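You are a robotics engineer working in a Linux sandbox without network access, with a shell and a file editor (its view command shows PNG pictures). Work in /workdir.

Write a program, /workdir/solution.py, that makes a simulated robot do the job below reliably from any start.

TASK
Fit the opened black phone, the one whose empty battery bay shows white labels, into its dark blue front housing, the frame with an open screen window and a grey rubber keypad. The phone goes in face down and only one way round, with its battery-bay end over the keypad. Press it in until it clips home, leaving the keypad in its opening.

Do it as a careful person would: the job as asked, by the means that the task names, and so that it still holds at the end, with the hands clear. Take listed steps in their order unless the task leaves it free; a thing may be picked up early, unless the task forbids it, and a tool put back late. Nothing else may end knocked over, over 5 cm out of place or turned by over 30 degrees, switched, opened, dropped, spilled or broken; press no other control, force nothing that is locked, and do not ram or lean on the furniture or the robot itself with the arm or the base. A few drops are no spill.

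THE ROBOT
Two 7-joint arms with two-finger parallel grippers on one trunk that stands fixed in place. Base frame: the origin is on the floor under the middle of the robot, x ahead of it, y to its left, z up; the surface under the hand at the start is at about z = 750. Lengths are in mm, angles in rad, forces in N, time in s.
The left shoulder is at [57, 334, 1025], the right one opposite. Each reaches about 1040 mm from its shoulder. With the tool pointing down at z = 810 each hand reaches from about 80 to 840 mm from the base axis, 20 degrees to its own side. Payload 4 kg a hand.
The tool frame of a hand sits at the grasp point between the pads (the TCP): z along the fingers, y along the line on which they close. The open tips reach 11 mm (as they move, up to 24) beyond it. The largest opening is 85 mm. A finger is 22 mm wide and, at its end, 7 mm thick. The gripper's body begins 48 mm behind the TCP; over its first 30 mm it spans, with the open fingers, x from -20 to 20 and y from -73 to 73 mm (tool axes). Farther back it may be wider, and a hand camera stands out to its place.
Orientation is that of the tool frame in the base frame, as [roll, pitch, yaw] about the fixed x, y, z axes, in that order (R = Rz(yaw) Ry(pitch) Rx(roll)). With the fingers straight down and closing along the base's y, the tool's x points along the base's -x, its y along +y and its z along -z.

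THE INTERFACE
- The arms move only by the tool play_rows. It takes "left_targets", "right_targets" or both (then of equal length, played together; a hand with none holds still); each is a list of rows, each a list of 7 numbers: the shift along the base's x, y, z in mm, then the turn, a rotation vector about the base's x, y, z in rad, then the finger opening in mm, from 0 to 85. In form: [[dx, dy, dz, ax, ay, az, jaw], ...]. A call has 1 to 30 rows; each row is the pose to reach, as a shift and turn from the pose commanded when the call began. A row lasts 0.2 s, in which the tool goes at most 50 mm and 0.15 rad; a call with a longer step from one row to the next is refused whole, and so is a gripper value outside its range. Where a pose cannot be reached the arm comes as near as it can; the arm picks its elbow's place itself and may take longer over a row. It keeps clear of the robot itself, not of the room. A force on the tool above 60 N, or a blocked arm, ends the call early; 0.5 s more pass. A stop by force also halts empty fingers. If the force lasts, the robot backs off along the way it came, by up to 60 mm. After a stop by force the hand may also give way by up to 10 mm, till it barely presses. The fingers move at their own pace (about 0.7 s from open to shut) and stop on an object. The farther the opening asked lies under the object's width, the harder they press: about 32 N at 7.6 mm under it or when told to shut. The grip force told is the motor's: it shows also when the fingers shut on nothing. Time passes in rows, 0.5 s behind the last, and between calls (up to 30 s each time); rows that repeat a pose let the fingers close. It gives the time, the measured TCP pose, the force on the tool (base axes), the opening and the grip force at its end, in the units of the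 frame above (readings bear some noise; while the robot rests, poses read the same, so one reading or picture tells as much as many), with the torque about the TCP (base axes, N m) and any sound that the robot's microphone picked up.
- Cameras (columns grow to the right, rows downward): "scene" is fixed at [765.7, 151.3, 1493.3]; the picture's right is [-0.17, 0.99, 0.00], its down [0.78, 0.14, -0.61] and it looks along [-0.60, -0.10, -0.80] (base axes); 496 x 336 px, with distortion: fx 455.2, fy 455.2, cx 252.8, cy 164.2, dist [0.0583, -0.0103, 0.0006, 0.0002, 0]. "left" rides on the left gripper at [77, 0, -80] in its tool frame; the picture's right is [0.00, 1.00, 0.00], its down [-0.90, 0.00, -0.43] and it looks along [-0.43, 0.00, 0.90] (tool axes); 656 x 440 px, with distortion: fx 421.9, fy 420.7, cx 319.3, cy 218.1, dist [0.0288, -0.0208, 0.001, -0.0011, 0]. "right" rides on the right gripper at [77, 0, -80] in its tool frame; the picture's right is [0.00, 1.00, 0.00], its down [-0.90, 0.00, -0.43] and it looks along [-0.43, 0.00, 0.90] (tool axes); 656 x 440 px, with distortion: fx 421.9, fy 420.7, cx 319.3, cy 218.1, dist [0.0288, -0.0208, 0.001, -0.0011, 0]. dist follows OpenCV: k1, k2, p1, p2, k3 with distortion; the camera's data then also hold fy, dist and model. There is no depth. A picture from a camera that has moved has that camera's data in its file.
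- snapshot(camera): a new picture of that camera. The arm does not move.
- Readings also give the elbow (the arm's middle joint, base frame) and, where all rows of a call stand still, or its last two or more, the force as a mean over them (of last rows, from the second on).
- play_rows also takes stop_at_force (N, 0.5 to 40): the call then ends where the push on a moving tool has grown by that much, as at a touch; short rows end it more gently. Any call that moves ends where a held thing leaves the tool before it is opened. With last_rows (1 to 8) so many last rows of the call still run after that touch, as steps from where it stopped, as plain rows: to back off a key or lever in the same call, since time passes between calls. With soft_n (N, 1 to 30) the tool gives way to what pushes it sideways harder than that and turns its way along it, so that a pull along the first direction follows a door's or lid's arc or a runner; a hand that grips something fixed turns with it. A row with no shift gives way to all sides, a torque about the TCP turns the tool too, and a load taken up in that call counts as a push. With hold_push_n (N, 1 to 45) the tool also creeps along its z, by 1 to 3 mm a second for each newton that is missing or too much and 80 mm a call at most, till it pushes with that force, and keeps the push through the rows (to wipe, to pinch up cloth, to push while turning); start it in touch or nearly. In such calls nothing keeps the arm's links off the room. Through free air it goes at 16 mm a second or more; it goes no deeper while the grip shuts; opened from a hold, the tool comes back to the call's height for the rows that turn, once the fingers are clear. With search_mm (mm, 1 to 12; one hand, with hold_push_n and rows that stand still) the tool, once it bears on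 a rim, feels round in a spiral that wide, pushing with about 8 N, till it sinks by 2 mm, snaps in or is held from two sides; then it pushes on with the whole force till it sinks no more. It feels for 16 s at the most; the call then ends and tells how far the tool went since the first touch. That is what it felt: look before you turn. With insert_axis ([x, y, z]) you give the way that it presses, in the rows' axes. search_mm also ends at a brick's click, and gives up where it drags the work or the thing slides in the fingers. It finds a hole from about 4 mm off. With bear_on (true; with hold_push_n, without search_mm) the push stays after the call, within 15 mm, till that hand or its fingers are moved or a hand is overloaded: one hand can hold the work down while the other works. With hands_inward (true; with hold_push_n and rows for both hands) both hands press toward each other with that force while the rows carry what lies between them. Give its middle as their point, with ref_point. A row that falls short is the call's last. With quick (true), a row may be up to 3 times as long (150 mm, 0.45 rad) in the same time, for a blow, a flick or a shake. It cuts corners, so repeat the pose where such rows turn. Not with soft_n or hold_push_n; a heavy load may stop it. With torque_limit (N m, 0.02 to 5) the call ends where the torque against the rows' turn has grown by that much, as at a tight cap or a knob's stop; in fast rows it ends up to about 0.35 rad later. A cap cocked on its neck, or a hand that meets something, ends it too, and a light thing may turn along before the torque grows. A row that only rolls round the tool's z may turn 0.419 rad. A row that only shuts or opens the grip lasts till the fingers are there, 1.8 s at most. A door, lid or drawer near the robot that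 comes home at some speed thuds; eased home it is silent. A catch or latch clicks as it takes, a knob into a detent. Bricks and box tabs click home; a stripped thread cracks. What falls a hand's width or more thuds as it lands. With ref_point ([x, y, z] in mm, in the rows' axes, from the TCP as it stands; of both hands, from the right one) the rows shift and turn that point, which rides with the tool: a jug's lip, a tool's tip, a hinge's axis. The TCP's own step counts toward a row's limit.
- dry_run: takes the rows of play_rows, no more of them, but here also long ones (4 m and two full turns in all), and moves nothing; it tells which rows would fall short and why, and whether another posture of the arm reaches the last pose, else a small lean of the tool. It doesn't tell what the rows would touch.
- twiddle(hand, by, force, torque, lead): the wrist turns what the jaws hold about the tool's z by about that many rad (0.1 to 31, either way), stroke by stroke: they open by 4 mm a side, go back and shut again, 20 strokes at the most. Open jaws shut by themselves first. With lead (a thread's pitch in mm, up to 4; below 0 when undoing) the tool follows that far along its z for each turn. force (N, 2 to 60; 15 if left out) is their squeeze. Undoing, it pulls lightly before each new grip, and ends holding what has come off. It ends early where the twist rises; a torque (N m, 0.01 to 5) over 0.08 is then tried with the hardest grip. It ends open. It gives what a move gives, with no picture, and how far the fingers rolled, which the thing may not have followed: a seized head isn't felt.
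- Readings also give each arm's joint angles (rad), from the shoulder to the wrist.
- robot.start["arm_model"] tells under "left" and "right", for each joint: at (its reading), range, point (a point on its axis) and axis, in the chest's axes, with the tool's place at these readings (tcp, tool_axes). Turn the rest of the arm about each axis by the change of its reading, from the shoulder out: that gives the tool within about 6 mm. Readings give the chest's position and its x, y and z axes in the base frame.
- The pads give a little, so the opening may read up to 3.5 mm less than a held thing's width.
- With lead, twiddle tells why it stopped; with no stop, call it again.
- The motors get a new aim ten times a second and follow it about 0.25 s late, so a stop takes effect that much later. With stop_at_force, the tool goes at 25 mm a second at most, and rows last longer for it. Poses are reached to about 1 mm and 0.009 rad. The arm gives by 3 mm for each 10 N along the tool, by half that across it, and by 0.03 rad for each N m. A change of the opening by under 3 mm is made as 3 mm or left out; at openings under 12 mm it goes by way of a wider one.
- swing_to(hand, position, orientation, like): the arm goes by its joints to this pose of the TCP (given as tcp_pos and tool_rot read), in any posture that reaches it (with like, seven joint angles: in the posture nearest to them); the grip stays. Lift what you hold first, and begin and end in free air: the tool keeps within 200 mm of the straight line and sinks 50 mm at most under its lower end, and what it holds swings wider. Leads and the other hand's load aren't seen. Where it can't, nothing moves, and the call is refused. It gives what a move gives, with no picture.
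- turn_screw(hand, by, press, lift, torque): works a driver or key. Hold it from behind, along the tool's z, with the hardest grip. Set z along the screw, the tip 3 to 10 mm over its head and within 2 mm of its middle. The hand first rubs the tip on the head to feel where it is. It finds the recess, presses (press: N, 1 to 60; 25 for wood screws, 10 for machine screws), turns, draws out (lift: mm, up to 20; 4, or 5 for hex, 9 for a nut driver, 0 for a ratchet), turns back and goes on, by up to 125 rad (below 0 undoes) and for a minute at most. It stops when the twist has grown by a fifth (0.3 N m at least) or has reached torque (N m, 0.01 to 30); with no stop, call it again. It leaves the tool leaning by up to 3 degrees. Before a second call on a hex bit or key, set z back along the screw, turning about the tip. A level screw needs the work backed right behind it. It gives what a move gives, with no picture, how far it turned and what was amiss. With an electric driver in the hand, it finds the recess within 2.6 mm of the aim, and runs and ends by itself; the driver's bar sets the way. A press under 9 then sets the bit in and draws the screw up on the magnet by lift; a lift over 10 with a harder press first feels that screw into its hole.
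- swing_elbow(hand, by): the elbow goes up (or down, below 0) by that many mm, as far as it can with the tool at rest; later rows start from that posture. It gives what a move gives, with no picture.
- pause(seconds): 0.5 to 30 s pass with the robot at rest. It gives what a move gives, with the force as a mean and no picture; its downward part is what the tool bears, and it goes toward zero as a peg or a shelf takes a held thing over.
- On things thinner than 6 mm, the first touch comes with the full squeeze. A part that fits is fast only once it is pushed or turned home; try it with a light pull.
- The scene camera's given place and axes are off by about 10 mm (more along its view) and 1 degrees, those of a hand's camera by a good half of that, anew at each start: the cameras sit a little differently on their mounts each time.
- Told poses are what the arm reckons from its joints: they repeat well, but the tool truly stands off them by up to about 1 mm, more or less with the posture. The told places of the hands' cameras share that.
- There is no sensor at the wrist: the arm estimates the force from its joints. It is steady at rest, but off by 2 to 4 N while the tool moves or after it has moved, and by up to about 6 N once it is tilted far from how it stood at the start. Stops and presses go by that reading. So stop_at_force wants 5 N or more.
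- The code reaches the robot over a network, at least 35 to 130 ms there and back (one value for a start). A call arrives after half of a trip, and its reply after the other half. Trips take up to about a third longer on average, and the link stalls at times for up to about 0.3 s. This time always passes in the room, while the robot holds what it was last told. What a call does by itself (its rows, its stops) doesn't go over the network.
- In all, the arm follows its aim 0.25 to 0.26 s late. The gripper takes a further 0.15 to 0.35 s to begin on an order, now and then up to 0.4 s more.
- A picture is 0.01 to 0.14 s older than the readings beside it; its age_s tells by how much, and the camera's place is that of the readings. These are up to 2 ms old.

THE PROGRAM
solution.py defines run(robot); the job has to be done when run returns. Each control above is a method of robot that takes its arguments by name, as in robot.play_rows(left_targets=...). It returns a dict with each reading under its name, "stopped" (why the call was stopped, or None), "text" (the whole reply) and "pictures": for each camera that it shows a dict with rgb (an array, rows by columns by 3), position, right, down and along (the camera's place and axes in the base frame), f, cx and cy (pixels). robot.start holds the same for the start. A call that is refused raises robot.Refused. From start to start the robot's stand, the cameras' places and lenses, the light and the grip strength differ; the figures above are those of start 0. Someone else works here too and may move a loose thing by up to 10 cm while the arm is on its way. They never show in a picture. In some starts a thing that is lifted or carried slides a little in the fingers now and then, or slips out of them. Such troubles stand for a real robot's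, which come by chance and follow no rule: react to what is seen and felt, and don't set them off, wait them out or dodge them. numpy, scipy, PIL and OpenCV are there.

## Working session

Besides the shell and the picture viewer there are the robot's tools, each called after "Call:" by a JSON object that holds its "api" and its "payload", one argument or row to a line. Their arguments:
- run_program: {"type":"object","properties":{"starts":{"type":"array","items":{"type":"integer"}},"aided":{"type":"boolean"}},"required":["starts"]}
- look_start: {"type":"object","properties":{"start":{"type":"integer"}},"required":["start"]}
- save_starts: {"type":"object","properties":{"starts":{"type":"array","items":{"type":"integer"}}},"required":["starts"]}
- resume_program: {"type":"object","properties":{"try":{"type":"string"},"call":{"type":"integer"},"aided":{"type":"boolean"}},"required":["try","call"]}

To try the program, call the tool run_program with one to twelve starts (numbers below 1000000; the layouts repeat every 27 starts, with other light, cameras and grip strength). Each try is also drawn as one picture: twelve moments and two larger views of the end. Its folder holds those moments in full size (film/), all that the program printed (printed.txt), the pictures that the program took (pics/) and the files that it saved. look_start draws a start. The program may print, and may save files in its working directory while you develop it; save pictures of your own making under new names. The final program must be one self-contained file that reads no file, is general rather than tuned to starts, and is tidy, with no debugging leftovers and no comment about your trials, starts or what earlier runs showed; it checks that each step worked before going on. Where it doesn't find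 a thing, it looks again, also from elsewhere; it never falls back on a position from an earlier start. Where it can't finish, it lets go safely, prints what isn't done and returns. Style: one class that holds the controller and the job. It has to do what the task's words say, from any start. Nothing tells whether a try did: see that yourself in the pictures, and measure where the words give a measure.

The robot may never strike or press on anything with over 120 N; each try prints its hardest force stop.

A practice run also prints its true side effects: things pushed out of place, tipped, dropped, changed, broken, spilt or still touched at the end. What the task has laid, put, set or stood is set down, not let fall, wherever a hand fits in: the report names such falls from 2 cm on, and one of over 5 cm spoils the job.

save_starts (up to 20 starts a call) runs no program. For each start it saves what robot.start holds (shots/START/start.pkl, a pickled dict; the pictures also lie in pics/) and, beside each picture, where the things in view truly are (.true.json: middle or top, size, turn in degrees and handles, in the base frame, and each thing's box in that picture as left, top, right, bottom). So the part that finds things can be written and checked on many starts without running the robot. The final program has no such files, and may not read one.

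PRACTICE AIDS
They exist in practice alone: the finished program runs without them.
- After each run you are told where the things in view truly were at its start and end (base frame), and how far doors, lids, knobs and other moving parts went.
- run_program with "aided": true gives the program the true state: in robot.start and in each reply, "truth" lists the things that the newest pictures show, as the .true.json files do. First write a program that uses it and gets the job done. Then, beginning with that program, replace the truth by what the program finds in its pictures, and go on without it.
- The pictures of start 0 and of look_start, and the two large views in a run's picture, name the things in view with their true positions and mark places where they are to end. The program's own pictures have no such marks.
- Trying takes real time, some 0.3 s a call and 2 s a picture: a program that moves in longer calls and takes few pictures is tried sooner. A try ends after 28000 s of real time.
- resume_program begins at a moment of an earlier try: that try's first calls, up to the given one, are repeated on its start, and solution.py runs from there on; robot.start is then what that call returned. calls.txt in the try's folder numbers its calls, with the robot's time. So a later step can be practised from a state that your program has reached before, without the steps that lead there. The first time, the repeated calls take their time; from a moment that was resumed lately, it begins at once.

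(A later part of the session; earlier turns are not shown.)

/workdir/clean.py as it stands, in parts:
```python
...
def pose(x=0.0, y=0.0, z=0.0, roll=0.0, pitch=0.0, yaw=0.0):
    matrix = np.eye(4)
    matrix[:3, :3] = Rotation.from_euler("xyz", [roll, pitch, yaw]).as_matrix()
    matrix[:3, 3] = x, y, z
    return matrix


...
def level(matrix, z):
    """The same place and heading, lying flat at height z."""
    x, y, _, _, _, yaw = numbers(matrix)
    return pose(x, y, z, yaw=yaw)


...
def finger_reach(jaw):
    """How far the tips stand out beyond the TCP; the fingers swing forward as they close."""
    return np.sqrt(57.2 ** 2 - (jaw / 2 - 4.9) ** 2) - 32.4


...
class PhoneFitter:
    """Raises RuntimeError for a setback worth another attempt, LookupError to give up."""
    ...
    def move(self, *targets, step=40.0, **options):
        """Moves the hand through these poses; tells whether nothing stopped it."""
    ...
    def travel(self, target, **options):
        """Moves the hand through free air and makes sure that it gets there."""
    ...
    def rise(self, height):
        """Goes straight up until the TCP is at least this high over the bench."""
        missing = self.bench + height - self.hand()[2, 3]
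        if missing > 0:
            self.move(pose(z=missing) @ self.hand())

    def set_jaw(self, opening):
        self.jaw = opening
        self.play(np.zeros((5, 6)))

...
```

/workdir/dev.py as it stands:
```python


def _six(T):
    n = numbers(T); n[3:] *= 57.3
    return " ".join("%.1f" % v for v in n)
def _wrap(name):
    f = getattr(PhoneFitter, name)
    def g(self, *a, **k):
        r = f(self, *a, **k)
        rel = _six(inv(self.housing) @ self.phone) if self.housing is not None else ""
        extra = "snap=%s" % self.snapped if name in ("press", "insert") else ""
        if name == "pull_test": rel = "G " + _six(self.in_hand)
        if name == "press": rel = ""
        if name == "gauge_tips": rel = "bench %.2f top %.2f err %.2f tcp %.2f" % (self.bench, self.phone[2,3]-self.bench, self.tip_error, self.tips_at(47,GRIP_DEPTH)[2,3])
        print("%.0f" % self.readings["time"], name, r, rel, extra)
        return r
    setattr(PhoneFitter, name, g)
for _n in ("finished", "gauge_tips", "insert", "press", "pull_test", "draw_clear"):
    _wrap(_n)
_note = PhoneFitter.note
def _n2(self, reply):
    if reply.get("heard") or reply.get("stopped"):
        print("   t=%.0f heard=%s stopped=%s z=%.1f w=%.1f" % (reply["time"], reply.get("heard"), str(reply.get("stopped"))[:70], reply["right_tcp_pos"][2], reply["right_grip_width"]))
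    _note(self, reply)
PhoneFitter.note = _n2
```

Call:
{"api": "resume_program", "payload": {
  "try": "016_start106",
  "call": 105
}}

```text
start 106: the program ran to its end; ended at 662 s after 468 calls; force stops 0; side effects: none; picture: runs/019_start106/film.png
truly, at the start (base frame, mm): phone front housing middle [410.0, 90.0, 754.0], turned 90.0 degrees; hot air handpiece middle [584.0, -238.0, 795.0], turned -180.0 degrees; hot air station middle [545.0, -316.0, 817.0], turned -90.0 degrees; hot air heat knob middle [469.0, -302.0, 808.0], turned to -0.0 degrees (shut -120.0, open 120.0); red screwdriver middle [536.0, -88.0, 756.0], turned 98.0 degrees; yellow screwdriver middle [513.0, -78.0, 756.0], turned 87.0 degrees; hot air cradle middle [593.0, -238.0, 780.0], turned 90.0 degrees; hot air switch middle [474.0, -345.0, 807.0], turned to 12.0 degrees (shut 12.0, open -12.0); board brush middle [625.0, -70.0, 758.0], turned 94.0 degrees; hot air station plug middle [510.0, 300.0, 783.0], turned 90.0 degrees; opened keypad phone middle [410.0, -50.0, 756.0], turned 90.0 degrees; loudspeaker module middle [705.0, -155.0, 752.0], turned 140.0 degrees; cracked phone shell middle [702.0, -115.0, 753.0], turned 91.0 degrees; board shield middle [695.0, -80.0, 752.0], turned 93.0 degrees; grey phone battery middle [545.0, 150.0, 753.0], turned 172.0 degrees; parts tray middle [550.0, 45.0, 759.0], turned 92.0 degrees
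truly, at the end (base frame, mm): phone front housing middle [409.0, 89.0, 754.0], turned 89.0 degrees; opened keypad phone middle [410.0, 89.0, 759.0], turned 89.0 degrees; rubber keypad middle [440.0, 88.0, 751.0], turned 89.0 degrees; hot air station flex middle [513.0, 68.0, 757.0]; parts tray middle [550.0, 45.0, 759.0], turned 92.0 degrees; grey phone battery middle [545.0, 150.0, 753.0], turned 172.0 degrees; blue phone battery middle [605.0, 125.0, 753.0], turned -160.0 degrees; hot air station plug middle [510.0, 300.0, 783.0], turned 90.0 degrees; yellow screwdriver middle [513.0, -78.0, 756.0], turned 87.0 degrees; black phone charger middle [510.0, 494.0, 792.0], turned 90.0 degrees; charging hub plug middle [510.0, 397.0, 783.0], turned 90.0 degrees; red screwdriver middle [536.0, -88.0, 756.0], turned 98.0 degrees; board brush middle [625.0, -70.0, 758.0], turned 94.0 degrees; green flux lid middle [698.0, 28.0, 771.0], turned -100.0 degrees; flux jar middle [698.0, 28.0, 762.0], turned -100.0 degrees; cream socket adaptor middle [739.0, 183.0, 841.0], turned 80.0 degrees
truly, parts that move: hot air heat knob turns from -120 (shut) to 120 (open) degrees: -0 at the start, -0 to -0 on the way, -0 at the end; hot air switch turns from 12 (shut) to -12 (open) degrees: 12 at the start, 12 to 12 on the way, 12 at the end
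 0.3 0.1 snap=True
   t=444 heard=snap stopped=None z=780.4 w=46.7
445 press None  snap=True
   t=446 heard=pop stopped=None z=788.5 w=46.7
448 pull_test False G 0.2 1.1 -19.8 -0.6 0.0 -0.1 
460 insert True -1.4 1.7 14.1 -0.5 -0.2 0.0 snap=True
Trying again: the phone didn't clip into the housing.
466 finished False -2.0 1.8 13.5 -1.1 -1.9 0.0 
486 insert True -1.4 1.8 14.3 -0.1 0.0 -0.3 snap=True
   t=488 heard=snap, click, click stopped=None z=781.3 w=46.7
489 press None  snap=True
   t=490 heard=pop stopped=None z=789.4 w=46.7
492 pull_test False G 0.9 0.7 -21.2 -0.0 -0.2 -0.2 
504 insert False -1.3 2.5 17.0 0.2 0.2 -0.1 snap=True
517 insert True -1.0 1.0 14.4 0.1 0.1 0.1 snap=True
   t=519 heard=snap stopped=None z=781.7 w=46.5
520 press None  snap=True
   t=521 heard=pop stopped=stopped in row 3 (right hand): the held thing left the tool; the comma z=790.0 w=36.8
Trying again: the phone slipped out of the fingers.
526 finished False -1.6 -10.5 13.6 -0.2 -2.0 0.0 
   t=532 heard=snap, click stopped=None z=780.3 w=46.7
541 press None  snap=False
   t=542 heard=pop stopped=None z=787.6 w=46.5
545 pull_test False G -0.0 0.7 -18.2 -0.4 1.2 -0.3 
   t=546 heard=None stopped=stopped in row 3 (right hand): the held thing left the tool; the comma z=789.2 w=36.8
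Trying again: the phone slipped out of the fingers.
551 finished False 0.1 -65.5 10.4 -1.3 0.0 -0.0 
   t=570 heard=snap, click stopped=None z=781.4 w=46.7
570 insert True -1.7 1.6 13.6 -0.3 -0.0 -0.3 snap=True
578 press None  snap=False
   t=579 heard=pop stopped=None z=788.3 w=46.5
582 pull_test False G 0.3 1.0 -17.3 -0.6 0.6 -0.5 
593 insert True -0.9 1.6 13.8 -0.0 -0.3 -0.1 snap=False
   t=596 heard=snap, click stopped=None z=778.0 w=46.5
   t=597 heard=pop stopped=None z=778.3 w=46.5
597 press None  snap=True
600 pull_test False G 0.3 0.9 -17.4 -0.7 0.6 -0.4 
   t=610 heard=snap, click stopped=None z=782.0 w=46.5
611 insert True -1.0 1.7 13.5 -0.2 -0.0 0.2 snap=True
   t=619 heard=pop stopped=None z=778.1 w=46.5
619 press None  snap=False
622 pull_test False G -0.3 1.0 -17.5 -0.1 -0.9 -0.5 
634 insert True -1.6 1.8 14.0 -0.0 0.3 0.2 snap=False
Trying again: the phone didn't clip into the housing.
639 finished False -2.1 1.3 13.6 -0.3 -2.1 0.3 
   t=645 heard=click stopped=None z=779.9 w=46.5
   t=648 heard=snap stopped=None z=779.4 w=46.5
650 press None  snap=True
653 pull_test True G 0.5 1.1 -19.3 -0.3 2.2 -0.4 
661 finished True 15.1 -1.5 13.1 -0.2 0.0 2.4 
The phone is clipped into its housing.
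```

```bash
cd /workdir; python - <<'E'
s=open('dev.py').read()
s=s.replace('''    _note(self, reply)
''','''        open("texts.txt","a").write(reply["text"]+"\\n=====\\n")
    _note(self, reply)
''').replace('[:70]','[14:60]')
open('dev.py','w').write(s)
E
cat clean.py dev.py > solution.py; python -c "import solution"
```

```text
(no output)
```

Call:
{"api": "run_program", "payload": {
  "starts": [113,114,115,116,117,118,119,120]
}}

```text
start 113: the program ran to its end; ended at 94 s after 81 calls; force stops 0; side effects: none; picture: runs/020_start113/film.png
truly, at the start (base frame, mm): phone front housing middle [410.0, 90.0, 754.0], turned 90.0 degrees; hot air station middle [545.0, -316.0, 817.0], turned -90.0 degrees; hot air heat knob middle [469.0, -302.0, 808.0], turned to -0.0 degrees (shut -120.0, open 120.0); hot air station plug middle [510.0, 300.0, 783.0], turned 90.0 degrees; hot air handpiece middle [584.0, -238.0, 795.0], turned -180.0 degrees; hot air switch middle [474.0, -345.0, 807.0], turned to 12.0 degrees (shut 12.0, open -12.0); grey phone battery middle [545.0, 150.0, 753.0], turned 172.0 degrees; hot air cradle middle [593.0, -238.0, 780.0], turned 90.0 degrees; charging hub plug middle [510.0, 397.0, 783.0], turned 90.0 degrees; blue phone battery middle [605.0, 125.0, 753.0], turned -160.0 degrees; rubber keypad middle [441.0, 90.0, 751.0], turned 90.0 degrees; hot air station flex middle [513.0, 68.0, 757.0]; red screwdriver middle [536.0, -88.0, 756.0], turned 98.0 degrees; cream socket adaptor middle [739.0, 183.0, 841.0], turned 80.0 degrees; yellow screwdriver middle [513.0, -78.0, 756.0], turned 87.0 degrees; parts tray middle [550.0, 45.0, 759.0], turned 92.0 degrees
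truly, at the end (base frame, mm): phone front housing middle [410.0, 90.0, 754.0], turned 90.0 degrees; opened keypad phone middle [410.0, 90.0, 759.0], turned 90.0 degrees; rubber keypad middle [441.0, 90.0, 751.0], turned 90.0 degrees; hot air station flex middle [513.0, 68.0, 757.0]; parts tray middle [550.0, 45.0, 759.0], turned 92.0 degrees; grey phone battery middle [545.0, 150.0, 753.0], turned 172.0 degrees; blue phone battery middle [605.0, 125.0, 753.0], turned -160.0 degrees; hot air station plug middle [510.0, 300.0, 783.0], turned 90.0 degrees; yellow screwdriver middle [513.0, -78.0, 756.0], turned 87.0 degrees; charging hub plug middle [510.0, 397.0, 783.0], turned 90.0 degrees; red screwdriver middle [536.0, -88.0, 756.0], turned 98.0 degrees; board brush middle [625.0, -70.0, 758.0], turned 94.0 degrees; green flux lid middle [698.0, 28.0, 771.0], turned -100.0 degrees; flux jar middle [698.0, 28.0, 762.0], turned -100.0 degrees; cream socket adaptor middle [739.0, 183.0, 841.0], turned 80.0 degrees; board shield middle [695.0, -80.0, 752.0], turned 93.0 degrees
truly, parts that move: hot air heat knob turns from -120 (shut) to 120 (open) degrees: -0 at the start, -0 to -0 on the way, -0 at the end; hot air switch turns from 12 (shut) to -12 (open) degrees: 12 at the start, 12 to 12 on the way, 12 at the end
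35 finished False 0.8 -139.6 10.8 -1.5 0.1 0.0 
45 gauge_tips None bench 749.50 top 10.66 err -0.50 tcp 776.94 
   t=54 heard=None stopped= 3 (right hand): the held thing left the tool; z=791.1 w=37.1
Trying again: the phone slipped out of the fingers.
58 finished False 0.8 -136.9 10.7 -1.2 -0.1 -1.3 
78 insert True -1.3 2.5 14.0 -0.2 0.4 0.0 snap=False
   t=80 heard=snap stopped= z=779.3 w=46.8
82 press None  snap=True
85 pull_test True G -0.4 0.6 -16.8 0.8 -0.2 0.3 
93 finished True 0.2 0.4 13.4 -0.2 -0.0 -0.0 
The phone is clipped into its housing.

start 114: the program ran to its end; ended at 79 s after 68 calls; force stops 0; side effects: none; picture: runs/020_start114/film.png
truly, at the start (base frame, mm): phone front housing middle [410.0, 140.0, 754.0], turned 90.0 degrees; hot air station plug middle [510.0, 350.0, 783.0], turned 90.0 degrees; charging hub plug middle [510.0, 447.0, 783.0], turned 90.0 degrees; yellow screwdriver middle [513.0, -28.0, 756.0], turned 87.0 degrees; red screwdriver middle [536.0, -38.0, 756.0], turned 98.0 degrees; opened keypad phone middle [410.0, 0.0, 756.0], turned 90.0 degrees; hot air heat knob middle [469.0, -252.0, 808.0], turned to -0.0 degrees (shut -120.0, open 120.0); hot air handpiece middle [584.0, -188.0, 795.0], turned -180.0 degrees; cream socket adaptor middle [739.0, 233.0, 841.0], turned 80.0 degrees; hot air station middle [545.0, -266.0, 817.0], turned -90.0 degrees; grey phone battery middle [545.0, 200.0, 753.0], turned 172.0 degrees; black phone charger middle [510.0, 544.0, 792.0], turned 90.0 degrees; steel power unit middle [730.0, 311.0, 786.0], turned 107.0 degrees; board brush middle [625.0, -20.0, 758.0], turned 94.0 degrees; hot air switch middle [474.0, -295.0, 807.0], turned to 12.0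 degrees (shut 12.0, open -12.0); parts tray middle [550.0, 95.0, 759.0], turned 92.0 degrees
truly, at the end (base frame, mm): phone front housing middle [410.0, 139.0, 754.0], turned 90.0 degrees; opened keypad phone middle [410.0, 139.0, 759.0], turned 90.0 degrees; rubber keypad middle [441.0, 139.0, 751.0], turned 90.0 degrees; hot air station flex middle [513.0, 118.0, 757.0]; parts tray middle [550.0, 95.0, 759.0], turned 92.0 degrees; grey phone battery middle [545.0, 200.0, 753.0], turned 172.0 degrees; blue phone battery middle [605.0, 175.0, 753.0], turned -160.0 degrees; hot air station plug middle [510.0, 350.0, 783.0], turned 90.0 degrees; yellow screwdriver middle [513.0, -28.0, 756.0], turned 87.0 degrees; charging hub plug middle [510.0, 447.0, 783.0], turned 90.0 degrees; red screwdriver middle [536.0, -38.0, 756.0], turned 98.0 degrees; black phone charger middle [510.0, 544.0, 792.0], turned 90.0 degrees; board brush middle [625.0, -20.0, 758.0], turned 94.0 degrees; green flux lid middle [698.0, 78.0, 771.0], turned -100.0 degrees; flux jar middle [698.0, 78.0, 762.0], turned -100.0 degrees; cream socket adaptor middle [739.0, 233.0, 841.0], turned 80.0 degrees
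truly, parts that move: hot air heat knob turns from -120 (shut) to 120 (open) degrees: -0 at the start, -0 to -0 on the way, -0 at the end; hot air switch turns from 12 (shut) to -12 (open) degrees: 12 at the start, 12 to 12 on the way, 12 at the end
33 finished False -0.6 -139.7 10.7 -1.1 -0.0 0.0 
43 gauge_tips None bench 749.27 top 11.01 err 0.15 tcp 777.72 
63 insert True -1.2 1.3 13.6 -0.4 -0.2 -0.1 snap=False
   t=65 heard=snap, click stopped= z=779.8 w=46.8
66 press None  snap=True
69 pull_test True G 0.2 0.3 -17.5 0.4 0.4 0.6 
77 finished True 0.3 -1.2 13.7 -0.1 -0.0 -0.2 
The phone is clipped into its housing.

start 115: the program ran to its end; ended at 83 s after 70 calls; force stops 0; side effects: none; picture: runs/020_start115/film.png
truly, at the start (base frame, mm): phone front housing middle [410.0, 40.0, 754.0], turned 90.0 degrees; hot air station middle [545.0, -366.0, 817.0], turned -90.0 degrees; hot air heat knob middle [469.0, -352.0, 808.0], turned to -0.0 degrees (shut -120.0, open 120.0); hot air switch middle [474.0, -395.0, 807.0], turned to 12.0 degrees (shut 12.0, open -12.0); hot air handpiece middle [584.0, -288.0, 795.0], turned -180.0 degrees; hot air station plug middle [510.0, 250.0, 783.0], turned 90.0 degrees; grey phone battery middle [545.0, 100.0, 753.0], turned 172.0 degrees; hot air cradle middle [593.0, -288.0, 780.0], turned 90.0 degrees; blue phone battery middle [605.0, 75.0, 753.0], turned -160.0 degrees; hot air station flex middle [513.0, 18.0, 757.0]; cream socket adaptor middle [739.0, 133.0, 841.0], turned 80.0 degrees; rubber keypad middle [441.0, 40.0, 751.0], turned 90.0 degrees; parts tray middle [550.0, -5.0, 759.0], turned 92.0 degrees; red screwdriver middle [536.0, -138.0, 756.0], turned 98.0 degrees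; yellow screwdriver middle [513.0, -128.0, 756.0], turned 87.0 degrees; charging hub plug middle [510.0, 347.0, 783.0], turned 90.0 degrees
truly, at the end (base frame, mm): phone front housing middle [410.0, 40.0, 754.0], turned 90.0 degrees; opened keypad phone middle [410.0, 40.0, 759.0], turned 90.0 degrees; rubber keypad middle [441.0, 40.0, 751.0], turned 90.0 degrees; hot air station flex middle [513.0, 18.0, 757.0]; parts tray middle [550.0, -5.0, 759.0], turned 92.0 degrees; grey phone battery middle [545.0, 100.0, 753.0], turned 172.0 degrees; blue phone battery middle [605.0, 75.0, 753.0], turned -160.0 degrees; hot air station plug middle [510.0, 250.0, 783.0], turned 90.0 degrees; yellow screwdriver middle [513.0, -128.0, 756.0], turned 87.0 degrees; black phone charger middle [510.0, 444.0, 792.0], turned 90.0 degrees; red screwdriver middle [536.0, -138.0, 756.0], turned 98.0 degrees; charging hub plug middle [510.0, 347.0, 783.0], turned 90.0 degrees; soldering station plug middle [510.0, 541.0, 783.0], turned 90.0 degrees; board brush middle [625.0, -120.0, 758.0], turned 94.0 degrees; green flux lid middle [698.0, -22.0, 771.0], turned -100.0 degrees; flux jar middle [698.0, -22.0, 762.0], turned -100.0 degrees
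truly, parts that move: hot air heat knob turns from -120 (shut) to 120 (open) degrees: -0 at the start, -0 to -0 on the way, -0 at the end; hot air switch turns from 12 (shut) to -12 (open) degrees: 12 at the start, 12 to 12 on the way, 12 at the end
36 finished False -0.3 -139.9 11.1 -1.2 -0.1 -0.0 
46 gauge_tips None bench 749.51 top 10.75 err 0.01 tcp 777.56 
66 insert True -0.4 1.7 13.4 -0.4 -0.0 0.1 snap=False
   t=68 heard=snap stopped= z=778.9 w=46.6
70 press None  snap=True
73 pull_test True G -0.5 0.4 -16.1 0.5 0.1 0.4 
82 finished True -0.4 -0.0 13.9 0.1 -0.1 0.1 
The phone is clipped into its housing.

start 116: the program ran to its end; ended at 79 s after 69 calls; force stops 0; side effects: none; picture: runs/020_start116/film.png
truly, at the start (base frame, mm): phone front housing middle [410.0, 90.0, 754.0], turned 90.0 degrees; hot air station plug middle [510.0, 300.0, 783.0], turned 90.0 degrees; red screwdriver middle [536.0, -88.0, 756.0], turned 98.0 degrees; yellow screwdriver middle [513.0, -78.0, 756.0], turned 87.0 degrees; hot air handpiece middle [584.0, -238.0, 795.0], turned -180.0 degrees; hot air station middle [545.0, -316.0, 817.0], turned -90.0 degrees; cream socket adaptor middle [739.0, 183.0, 841.0], turned 80.0 degrees; board brush middle [625.0, -70.0, 758.0], turned 94.0 degrees; hot air heat knob middle [469.0, -302.0, 808.0], turned to -0.0 degrees (shut -120.0, open 120.0); hot air cradle middle [593.0, -238.0, 780.0], turned 90.0 degrees; charging hub plug middle [510.0, 397.0, 783.0], turned 90.0 degrees; steel power unit middle [730.0, 261.0, 786.0], turned 107.0 degrees; grey phone battery middle [545.0, 150.0, 753.0], turned 172.0 degrees; opened keypad phone middle [410.0, -50.0, 756.0], turned 90.0 degrees;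 blue phone battery middle [605.0, 125.0, 753.0], turned -160.0 degrees; cracked phone shell middle [702.0, -115.0, 753.0], turned 91.0 degrees
truly, at the end (base frame, mm): phone front housing middle [410.0, 90.0, 754.0], turned 90.0 degrees; opened keypad phone middle [410.0, 90.0, 759.0], turned 90.0 degrees; hot air station flex middle [513.0, 68.0, 757.0]; parts tray middle [550.0, 45.0, 759.0], turned 92.0 degrees; grey phone battery middle [545.0, 150.0, 753.0], turned 172.0 degrees; blue phone battery middle [605.0, 125.0, 753.0], turned -160.0 degrees; hot air station plug middle [510.0, 300.0, 783.0], turned 90.0 degrees; yellow screwdriver middle [513.0, -78.0, 756.0], turned 87.0 degrees; black phone charger middle [510.0, 494.0, 792.0], turned 90.0 degrees; charging hub plug middle [510.0, 397.0, 783.0], turned 90.0 degrees; red screwdriver middle [536.0, -88.0, 756.0], turned 98.0 degrees; board brush middle [625.0, -70.0, 758.0], turned 94.0 degrees; soldering station plug middle [510.0, 591.0, 783.0], turned 90.0 degrees; green flux lid middle [698.0, 28.0, 771.0], turned -100.0 degrees; flux jar middle [698.0, 28.0, 762.0], turned -100.0 degrees; cream socket adaptor middle [739.0, 183.0, 841.0], turned 80.0 degrees
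truly, parts that move: hot air heat knob turns from -120 (shut) to 120 (open) degrees: -0 at the start, -0 to -0 on the way, -0 at the end
33 finished False 0.1 -139.7 10.7 -1.2 0.0 -0.0 
43 gauge_tips None bench 750.67 top 10.54 err -1.04 tcp 777.47 
63 insert True -1.0 1.6 13.4 -0.1 -0.1 0.1 snap=False
   t=66 heard=snap stopped= z=779.9 w=46.8
67 press None  snap=True
70 pull_test True G 0.7 -0.5 -16.3 0.4 -0.0 0.1 
78 finished True -0.3 -0.0 14.1 -0.2 0.2 0.1 
The phone is clipped into its housing.

start 117: the program ran to its end; ended at 115 s after 101 calls; force stops 0; side effects: none; picture: runs/020_start117/film.png
truly, at the start (base frame, mm): phone front housing middle [410.0, 140.0, 754.0], turned 90.0 degrees; hot air station plug middle [510.0, 350.0, 783.0], turned 90.0 degrees; charging hub plug middle [510.0, 447.0, 783.0], turned 90.0 degrees; black phone charger middle [510.0, 544.0, 792.0], turned 90.0 degrees; hot air handpiece middle [584.0, -188.0, 795.0], turned -180.0 degrees; hot air station middle [545.0, -266.0, 817.0], turned -90.0 degrees; hot air heat knob middle [469.0, -252.0, 808.0], turned to -0.0 degrees (shut -120.0, open 120.0); red screwdriver middle [536.0, -38.0, 756.0], turned 98.0 degrees; yellow screwdriver middle [513.0, -28.0, 756.0], turned 87.0 degrees; steel power unit middle [730.0, 312.0, 786.0], turned 107.0 degrees; hot air cradle middle [593.0, -188.0, 780.0], turned 90.0 degrees; hot air switch middle [474.0, -295.0, 807.0], turned to 12.0 degrees (shut 12.0, open -12.0); cream socket adaptor middle [739.0, 233.0, 841.0], turned 80.0 degrees; grey phone battery middle [545.0, 200.0, 753.0], turned 172.0 degrees; board brush middle [625.0, -20.0, 758.0], turned 94.0 degrees; opened keypad phone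 middle [410.0, 0.0, 756.0], turned 90.0 degrees
truly, at the end (base frame, mm): phone front housing middle [410.0, 141.0, 754.0], turned 90.0 degrees; opened keypad phone middle [411.0, 141.0, 759.0], turned 90.0 degrees; hot air station flex middle [513.0, 118.0, 757.0]; parts tray middle [550.0, 95.0, 759.0], turned 92.0 degrees; grey phone battery middle [545.0, 200.0, 753.0], turned 172.0 degrees; blue phone battery middle [605.0, 175.0, 753.0], turned -160.0 degrees; hot air station plug middle [510.0, 350.0, 783.0], turned 90.0 degrees; yellow screwdriver middle [513.0, -28.0, 756.0], turned 87.0 degrees; charging hub plug middle [510.0, 447.0, 783.0], turned 90.0 degrees; red screwdriver middle [536.0, -38.0, 756.0], turned 98.0 degrees; black phone charger middle [510.0, 544.0, 792.0], turned 90.0 degrees; board brush middle [625.0, -20.0, 758.0], turned 94.0 degrees; flux jar middle [698.0, 78.0, 762.0], turned -100.0 degrees; soldering station plug middle [510.0, 641.0, 783.0], turned 90.0 degrees; cream socket adaptor middle [739.0, 233.0, 841.0], turned 80.0 degrees; board shield middle [695.0, -30.0, 752.0], turned 93.0 degrees
truly, parts that move: hot air heat knob turns from -120 (shut) to 120 (open) degrees: -0 at the start, -0 to -0 on the way, -0 at the end; hot air switch turns from 12 (shut) to -12 (open) degrees: 12 at the start, 12 to 12 on the way, 12 at the end
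34 finished False -0.1 -139.9 10.5 -1.2 -0.0 -0.0 
45 gauge_tips None bench 748.35 top 10.48 err 1.63 tcp 777.76 
   t=54 heard=None stopped= 3 (right hand): the held thing left the tool; z=792.2 w=36.7
Trying again: the phone slipped out of the fingers.
59 finished False 0.3 -134.4 10.4 -1.1 -0.0 0.2 
Trying again: the phone slipped out of the fingers.
78 finished False -0.3 -0.3 14.2 -0.1 -3.1 -1.3 
97 insert True -1.0 1.7 14.2 -0.1 0.2 -0.2 snap=False
   t=99 heard=snap, click stopped= z=780.3 w=46.4
100 press None  snap=True
105 pull_test True G -0.2 0.1 -19.3 0.0 -0.1 -0.0 
114 finished True 0.6 1.1 13.8 -0.1 -0.0 0.3 
The phone is clipped into its housing.

start 118: the program ran to its end; ended at 81 s after 68 calls; force stops 0; side effects: none; picture: runs/020_start118/film.png
truly, at the start (base frame, mm): phone front housing middle [410.0, 40.0, 754.0], turned 90.0 degrees; hot air station plug middle [510.0, 250.0, 783.0], turned 90.0 degrees; hot air heat knob middle [469.0, -352.0, 808.0], turned to -0.0 degrees (shut -120.0, open 120.0); hot air station middle [545.0, -366.0, 817.0], turned -90.0 degrees; hot air switch middle [474.0, -395.0, 807.0], turned to 12.0 degrees (shut 12.0, open -12.0); charging hub plug middle [510.0, 347.0, 783.0], turned 90.0 degrees; grey phone battery middle [545.0, 100.0, 753.0], turned 172.0 degrees; hot air handpiece middle [584.0, -288.0, 795.0], turned -180.0 degrees; cream socket adaptor middle [739.0, 133.0, 841.0], turned 80.0 degrees; blue phone battery middle [605.0, 75.0, 753.0], turned -160.0 degrees; yellow screwdriver middle [513.0, -128.0, 756.0], turned 87.0 degrees; red screwdriver middle [536.0, -138.0, 756.0], turned 98.0 degrees; hot air cradle middle [593.0, -288.0, 780.0], turned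 90.0 degrees; hot air station flex middle [513.0, 18.0, 757.0]; rubber keypad middle [441.0, 40.0, 751.0], turned 90.0 degrees; steel power unit middle [730.0, 212.0, 786.0], turned 107.0 degrees
truly, at the end (base frame, mm): phone front housing middle [410.0, 40.0, 754.0], turned 90.0 degrees; opened keypad phone middle [411.0, 40.0, 759.0], turned 90.0 degrees; rubber keypad middle [441.0, 41.0, 751.0], turned 90.0 degrees; hot air station flex middle [513.0, 18.0, 757.0]; parts tray middle [550.0, -5.0, 759.0], turned 92.0 degrees; grey phone battery middle [545.0, 100.0, 753.0], turned 172.0 degrees; blue phone battery middle [605.0, 75.0, 753.0], turned -160.0 degrees; hot air station plug middle [510.0, 250.0, 783.0], turned 90.0 degrees; yellow screwdriver middle [513.0, -128.0, 756.0], turned 87.0 degrees; black phone charger middle [510.0, 444.0, 792.0], turned 90.0 degrees; red screwdriver middle [536.0, -138.0, 756.0], turned 98.0 degrees; charging hub plug middle [510.0, 347.0, 783.0], turned 90.0 degrees; board brush middle [625.0, -120.0, 758.0], turned 94.0 degrees; green flux lid middle [698.0, -22.0, 771.0], turned -100.0 degrees; flux jar middle [698.0, -22.0, 762.0], turned -100.0 degrees; cream socket adaptor middle [739.0, 133.0, 841.0], turned 80.0 degrees
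truly, parts that move: hot air heat knob turns from -120 (shut) to 120 (open) degrees: -0 at the start, -0 to -0 on the way, -0 at the end; hot air switch turns from 12 (shut) to -12 (open) degrees: 12 at the start, 12 to 12 on the way, 12 at the end
35 finished False -0.7 -140.1 10.6 -1.2 -0.1 -0.1 
   t=42 heard=None stopped= 8 (right hand): the force on the tool changed z=784.8 w=13.6
45 gauge_tips None bench 748.68 top 10.67 err 0.81 tcp 777.44 
65 insert True -1.2 1.7 14.4 -0.2 0.1 -0.1 snap=False
   t=68 heard=snap stopped= z=779.9 w=46.4
69 press None  snap=True
72 pull_test True G -0.5 0.2 -18.6 0.0 0.2 0.0 
80 finished True 0.4 0.5 13.3 0.1 -0.3 0.4 
The phone is clipped into its housing.

start 119: the program ran to its end; ended at 79 s after 68 calls; force stops 0; side effects: none; picture: runs/020_start119/film.png
truly, at the start (base frame, mm): phone front housing middle [410.0, 90.0, 754.0], turned 90.0 degrees; hot air station plug middle [510.0, 300.0, 783.0], turned 90.0 degrees; charging hub plug middle [510.0, 397.0, 783.0], turned 90.0 degrees; hot air heat knob middle [469.0, -302.0, 808.0], turned to -0.0 degrees (shut -120.0, open 120.0); hot air station middle [545.0, -316.0, 817.0], turned -90.0 degrees; hot air switch middle [474.0, -345.0, 807.0], turned to 12.0 degrees (shut 12.0, open -12.0); hot air handpiece middle [584.0, -238.0, 795.0], turned -180.0 degrees; black phone charger middle [510.0, 494.0, 792.0], turned 90.0 degrees; hot air cradle middle [593.0, -238.0, 780.0], turned 90.0 degrees; red screwdriver middle [536.0, -88.0, 756.0], turned 98.0 degrees; yellow screwdriver middle [513.0, -78.0, 756.0], turned 87.0 degrees; steel power unit middle [730.0, 261.0, 786.0], turned 107.0 degrees; cream socket adaptor middle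 [739.0, 183.0, 841.0], turned 80.0 degrees; grey phone battery middle [545.0, 150.0, 753.0], turned 172.0 degrees; blue phone battery middle [605.0, 125.0, 753.0], turned -160.0 degrees; board brush middle [625.0, -70.0, 758.0], turned 94.0 degrees
truly, at the end (base frame, mm): phone front housing middle [411.0, 90.0, 754.0], turned 90.0 degrees; opened keypad phone middle [411.0, 90.0, 759.0], turned 90.0 degrees; hot air station flex middle [513.0, 68.0, 757.0]; parts tray middle [550.0, 45.0, 759.0], turned 92.0 degrees; grey phone battery middle [545.0, 150.0, 753.0], turned 172.0 degrees; blue phone battery middle [605.0, 125.0, 753.0], turned -160.0 degrees; hot air station plug middle [510.0, 300.0, 783.0], turned 90.0 degrees; yellow screwdriver middle [513.0, -78.0, 756.0], turned 87.0 degrees; black phone charger middle [510.0, 494.0, 792.0], turned 90.0 degrees; charging hub plug middle [510.0, 397.0, 783.0], turned 90.0 degrees; red screwdriver middle [536.0, -88.0, 756.0], turned 98.0 degrees; board brush middle [625.0, -70.0, 758.0], turned 94.0 degrees; green flux lid middle [698.0, 28.0, 771.0], turned -100.0 degrees; flux jar middle [698.0, 28.0, 762.0], turned -100.0 degrees; cream socket adaptor middle [739.0, 183.0, 841.0], turned 80.0 degrees; steel power unit middle [730.0, 261.0, 786.0], turned 107.0 degrees
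truly, parts that move: hot air heat knob turns from -120 (shut) to 120 (open) degrees: -0 at the start, -0 to -0 on the way, -0 at the end; hot air switch turns from 12 (shut) to -12 (open) degrees: 12 at the start, 12 to 12 on the way, 12 at the end
34 finished False 0.4 -139.9 10.7 -1.3 0.0 0.0 
44 gauge_tips None bench 748.87 top 10.80 err 0.34 tcp 777.30 
63 insert True -1.3 1.6 14.0 -0.3 -0.2 -0.1 snap=False
   t=65 heard=snap, click stopped= z=779.6 w=46.8
66 press None  snap=True
70 pull_test True G -0.4 0.1 -17.6 0.3 -0.1 0.0 
78 finished True 0.4 0.2 14.0 -0.1 0.3 0.4 
The phone is clipped into its housing.

start 120: the program ran to its end; ended at 79 s after 69 calls; force stops 0; side effects: none; picture: runs/020_start120/film.png
truly, at the start (base frame, mm): phone front housing middle [410.0, 140.0, 754.0], turned 90.0 degrees; hot air station middle [545.0, -266.0, 817.0], turned -90.0 degrees; hot air handpiece middle [584.0, -188.0, 795.0], turned -180.0 degrees; hot air heat knob middle [469.0, -252.0, 808.0], turned to -0.0 degrees (shut -120.0, open 120.0); red screwdriver middle [536.0, -38.0, 756.0], turned 98.0 degrees; hot air cradle middle [593.0, -188.0, 780.0], turned 90.0 degrees; yellow screwdriver middle [513.0, -28.0, 756.0], turned 87.0 degrees; hot air switch middle [474.0, -295.0, 807.0], turned to 12.0 degrees (shut 12.0, open -12.0); board brush middle [625.0, -20.0, 758.0], turned 94.0 degrees; hot air station plug middle [510.0, 350.0, 783.0], turned 90.0 degrees; opened keypad phone middle [410.0, 0.0, 756.0], turned 90.0 degrees; loudspeaker module middle [705.0, -105.0, 752.0], turned 140.0 degrees; cracked phone shell middle [702.0, -65.0, 753.0], turned 91.0 degrees; board shield middle [695.0, -30.0, 752.0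], turned 93.0 degrees; charging hub plug middle [510.0, 447.0, 783.0], turned 90.0 degrees; grey phone battery middle [545.0, 200.0, 753.0], turned 172.0 degrees
truly, at the end (base frame, mm): phone front housing middle [410.0, 139.0, 754.0], turned 90.0 degrees; opened keypad phone middle [410.0, 139.0, 759.0], turned 90.0 degrees; rubber keypad middle [441.0, 139.0, 751.0], turned 90.0 degrees; hot air station flex middle [513.0, 118.0, 757.0]; parts tray middle [550.0, 95.0, 759.0], turned 92.0 degrees; grey phone battery middle [545.0, 200.0, 753.0], turned 172.0 degrees; blue phone battery middle [605.0, 175.0, 753.0], turned -160.0 degrees; hot air station plug middle [510.0, 350.0, 783.0], turned 90.0 degrees; yellow screwdriver middle [513.0, -28.0, 756.0], turned 87.0 degrees; charging hub plug middle [510.0, 447.0, 783.0], turned 90.0 degrees; red screwdriver middle [536.0, -38.0, 756.0], turned 98.0 degrees; black phone charger middle [510.0, 544.0, 792.0], turned 90.0 degrees; board brush middle [625.0, -20.0, 758.0], turned 94.0 degrees; cream socket adaptor middle [739.0, 233.0, 841.0], turned 80.0 degrees; board shield middle [695.0, -30.0, 752.0], turned 93.0 degrees; steel power unit middle [730.0, 312.0, 786.0], turned 107.0 degrees
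truly, parts that move: hot air heat knob turns from -120 (shut) to 120 (open) degrees: -0 at the start, -0 to -0 on the way, -0 at the end; hot air switch turns from 12 (shut) to -12 (open) degrees: 12 at the start, 12 to 12 on the way, 12 at the end
34 finished False -0.8 -139.8 10.9 -1.2 -0.0 0.0 
44 gauge_tips None bench 749.44 top 10.95 err -0.14 tcp 777.54 
63 insert True -2.1 1.6 13.6 -0.5 0.1 0.1 snap=False
   t=66 heard=snap stopped= z=780.0 w=46.2
67 press None  snap=True
70 pull_test True G -0.1 0.6 -17.3 -0.4 0.2 0.1 
78 finished True -0.3 -0.9 13.7 0.1 0.1 0.2 
The phone is clipped into its housing.
```

```bash
cd /workdir; cp clean.py tmp/clean_v020.py; cat runs/020_start114/texts.txt | cut -c1-700 | grep -i -E "heard|sound|push|click|snap" | head; echo ....; cat runs/020_start115/texts.txt | cut -c1-700 | grep -i -E "heard|sound|push|click|snap" | head
```

```text
heard: snap, click
....
heard: snap
```

```bash
cd /workdir; cat > exp3.py <<'E'

_mb = PhoneFitter.measure_bench
def _shove(f, T, width, T2):
    z = 752.5 + finger_reach(width)
    f.jaw = 70.0; f.rise(60); f.travel(level(T, z + 35)); f.move(level(T, z), step=8); f.set_jaw(width - 5.0)
    f.move(level(T2, z), step=12); f.set_jaw(70.0); f.rise(75)
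def _mb2(f):
    _mb(f)
    rng = np.random.default_rng(int(abs(f.robot.start["right_tcp_pos"][0] * 10) + abs(f.robot.start["right_tcp_pos"][1] * 1000)))
    P, H = f.phone, f.housing
    which = rng.choice(["P", "H", "PH"])
    for name, T, width, sign in (("P", P, 47, -1), ("H", H, 52.3, 1)):
        if name in which:
            a = rng.uniform(-0.15, 1.3); d = rng.uniform(50, 100)
            yaw = rng.uniform(-0.7, 0.7) if rng.random() < 0.6 else rng.uniform(-3, 3)
            T2 = pose(T[0, 3] - max(d * np.cos(a), 25), T[1, 3] + sign * d * np.sin(a), T[2, 3], yaw=yaw)
            print("moved", name, _six(T2)); _shove(f, T, width, T2)
    f.travel(level(P, f.bench + 75))
PhoneFitter.measure_bench = _mb2
E
cat clean.py dev.py exp3.py > solution.py; python -c "import solution"
```

```text
(no output)
```

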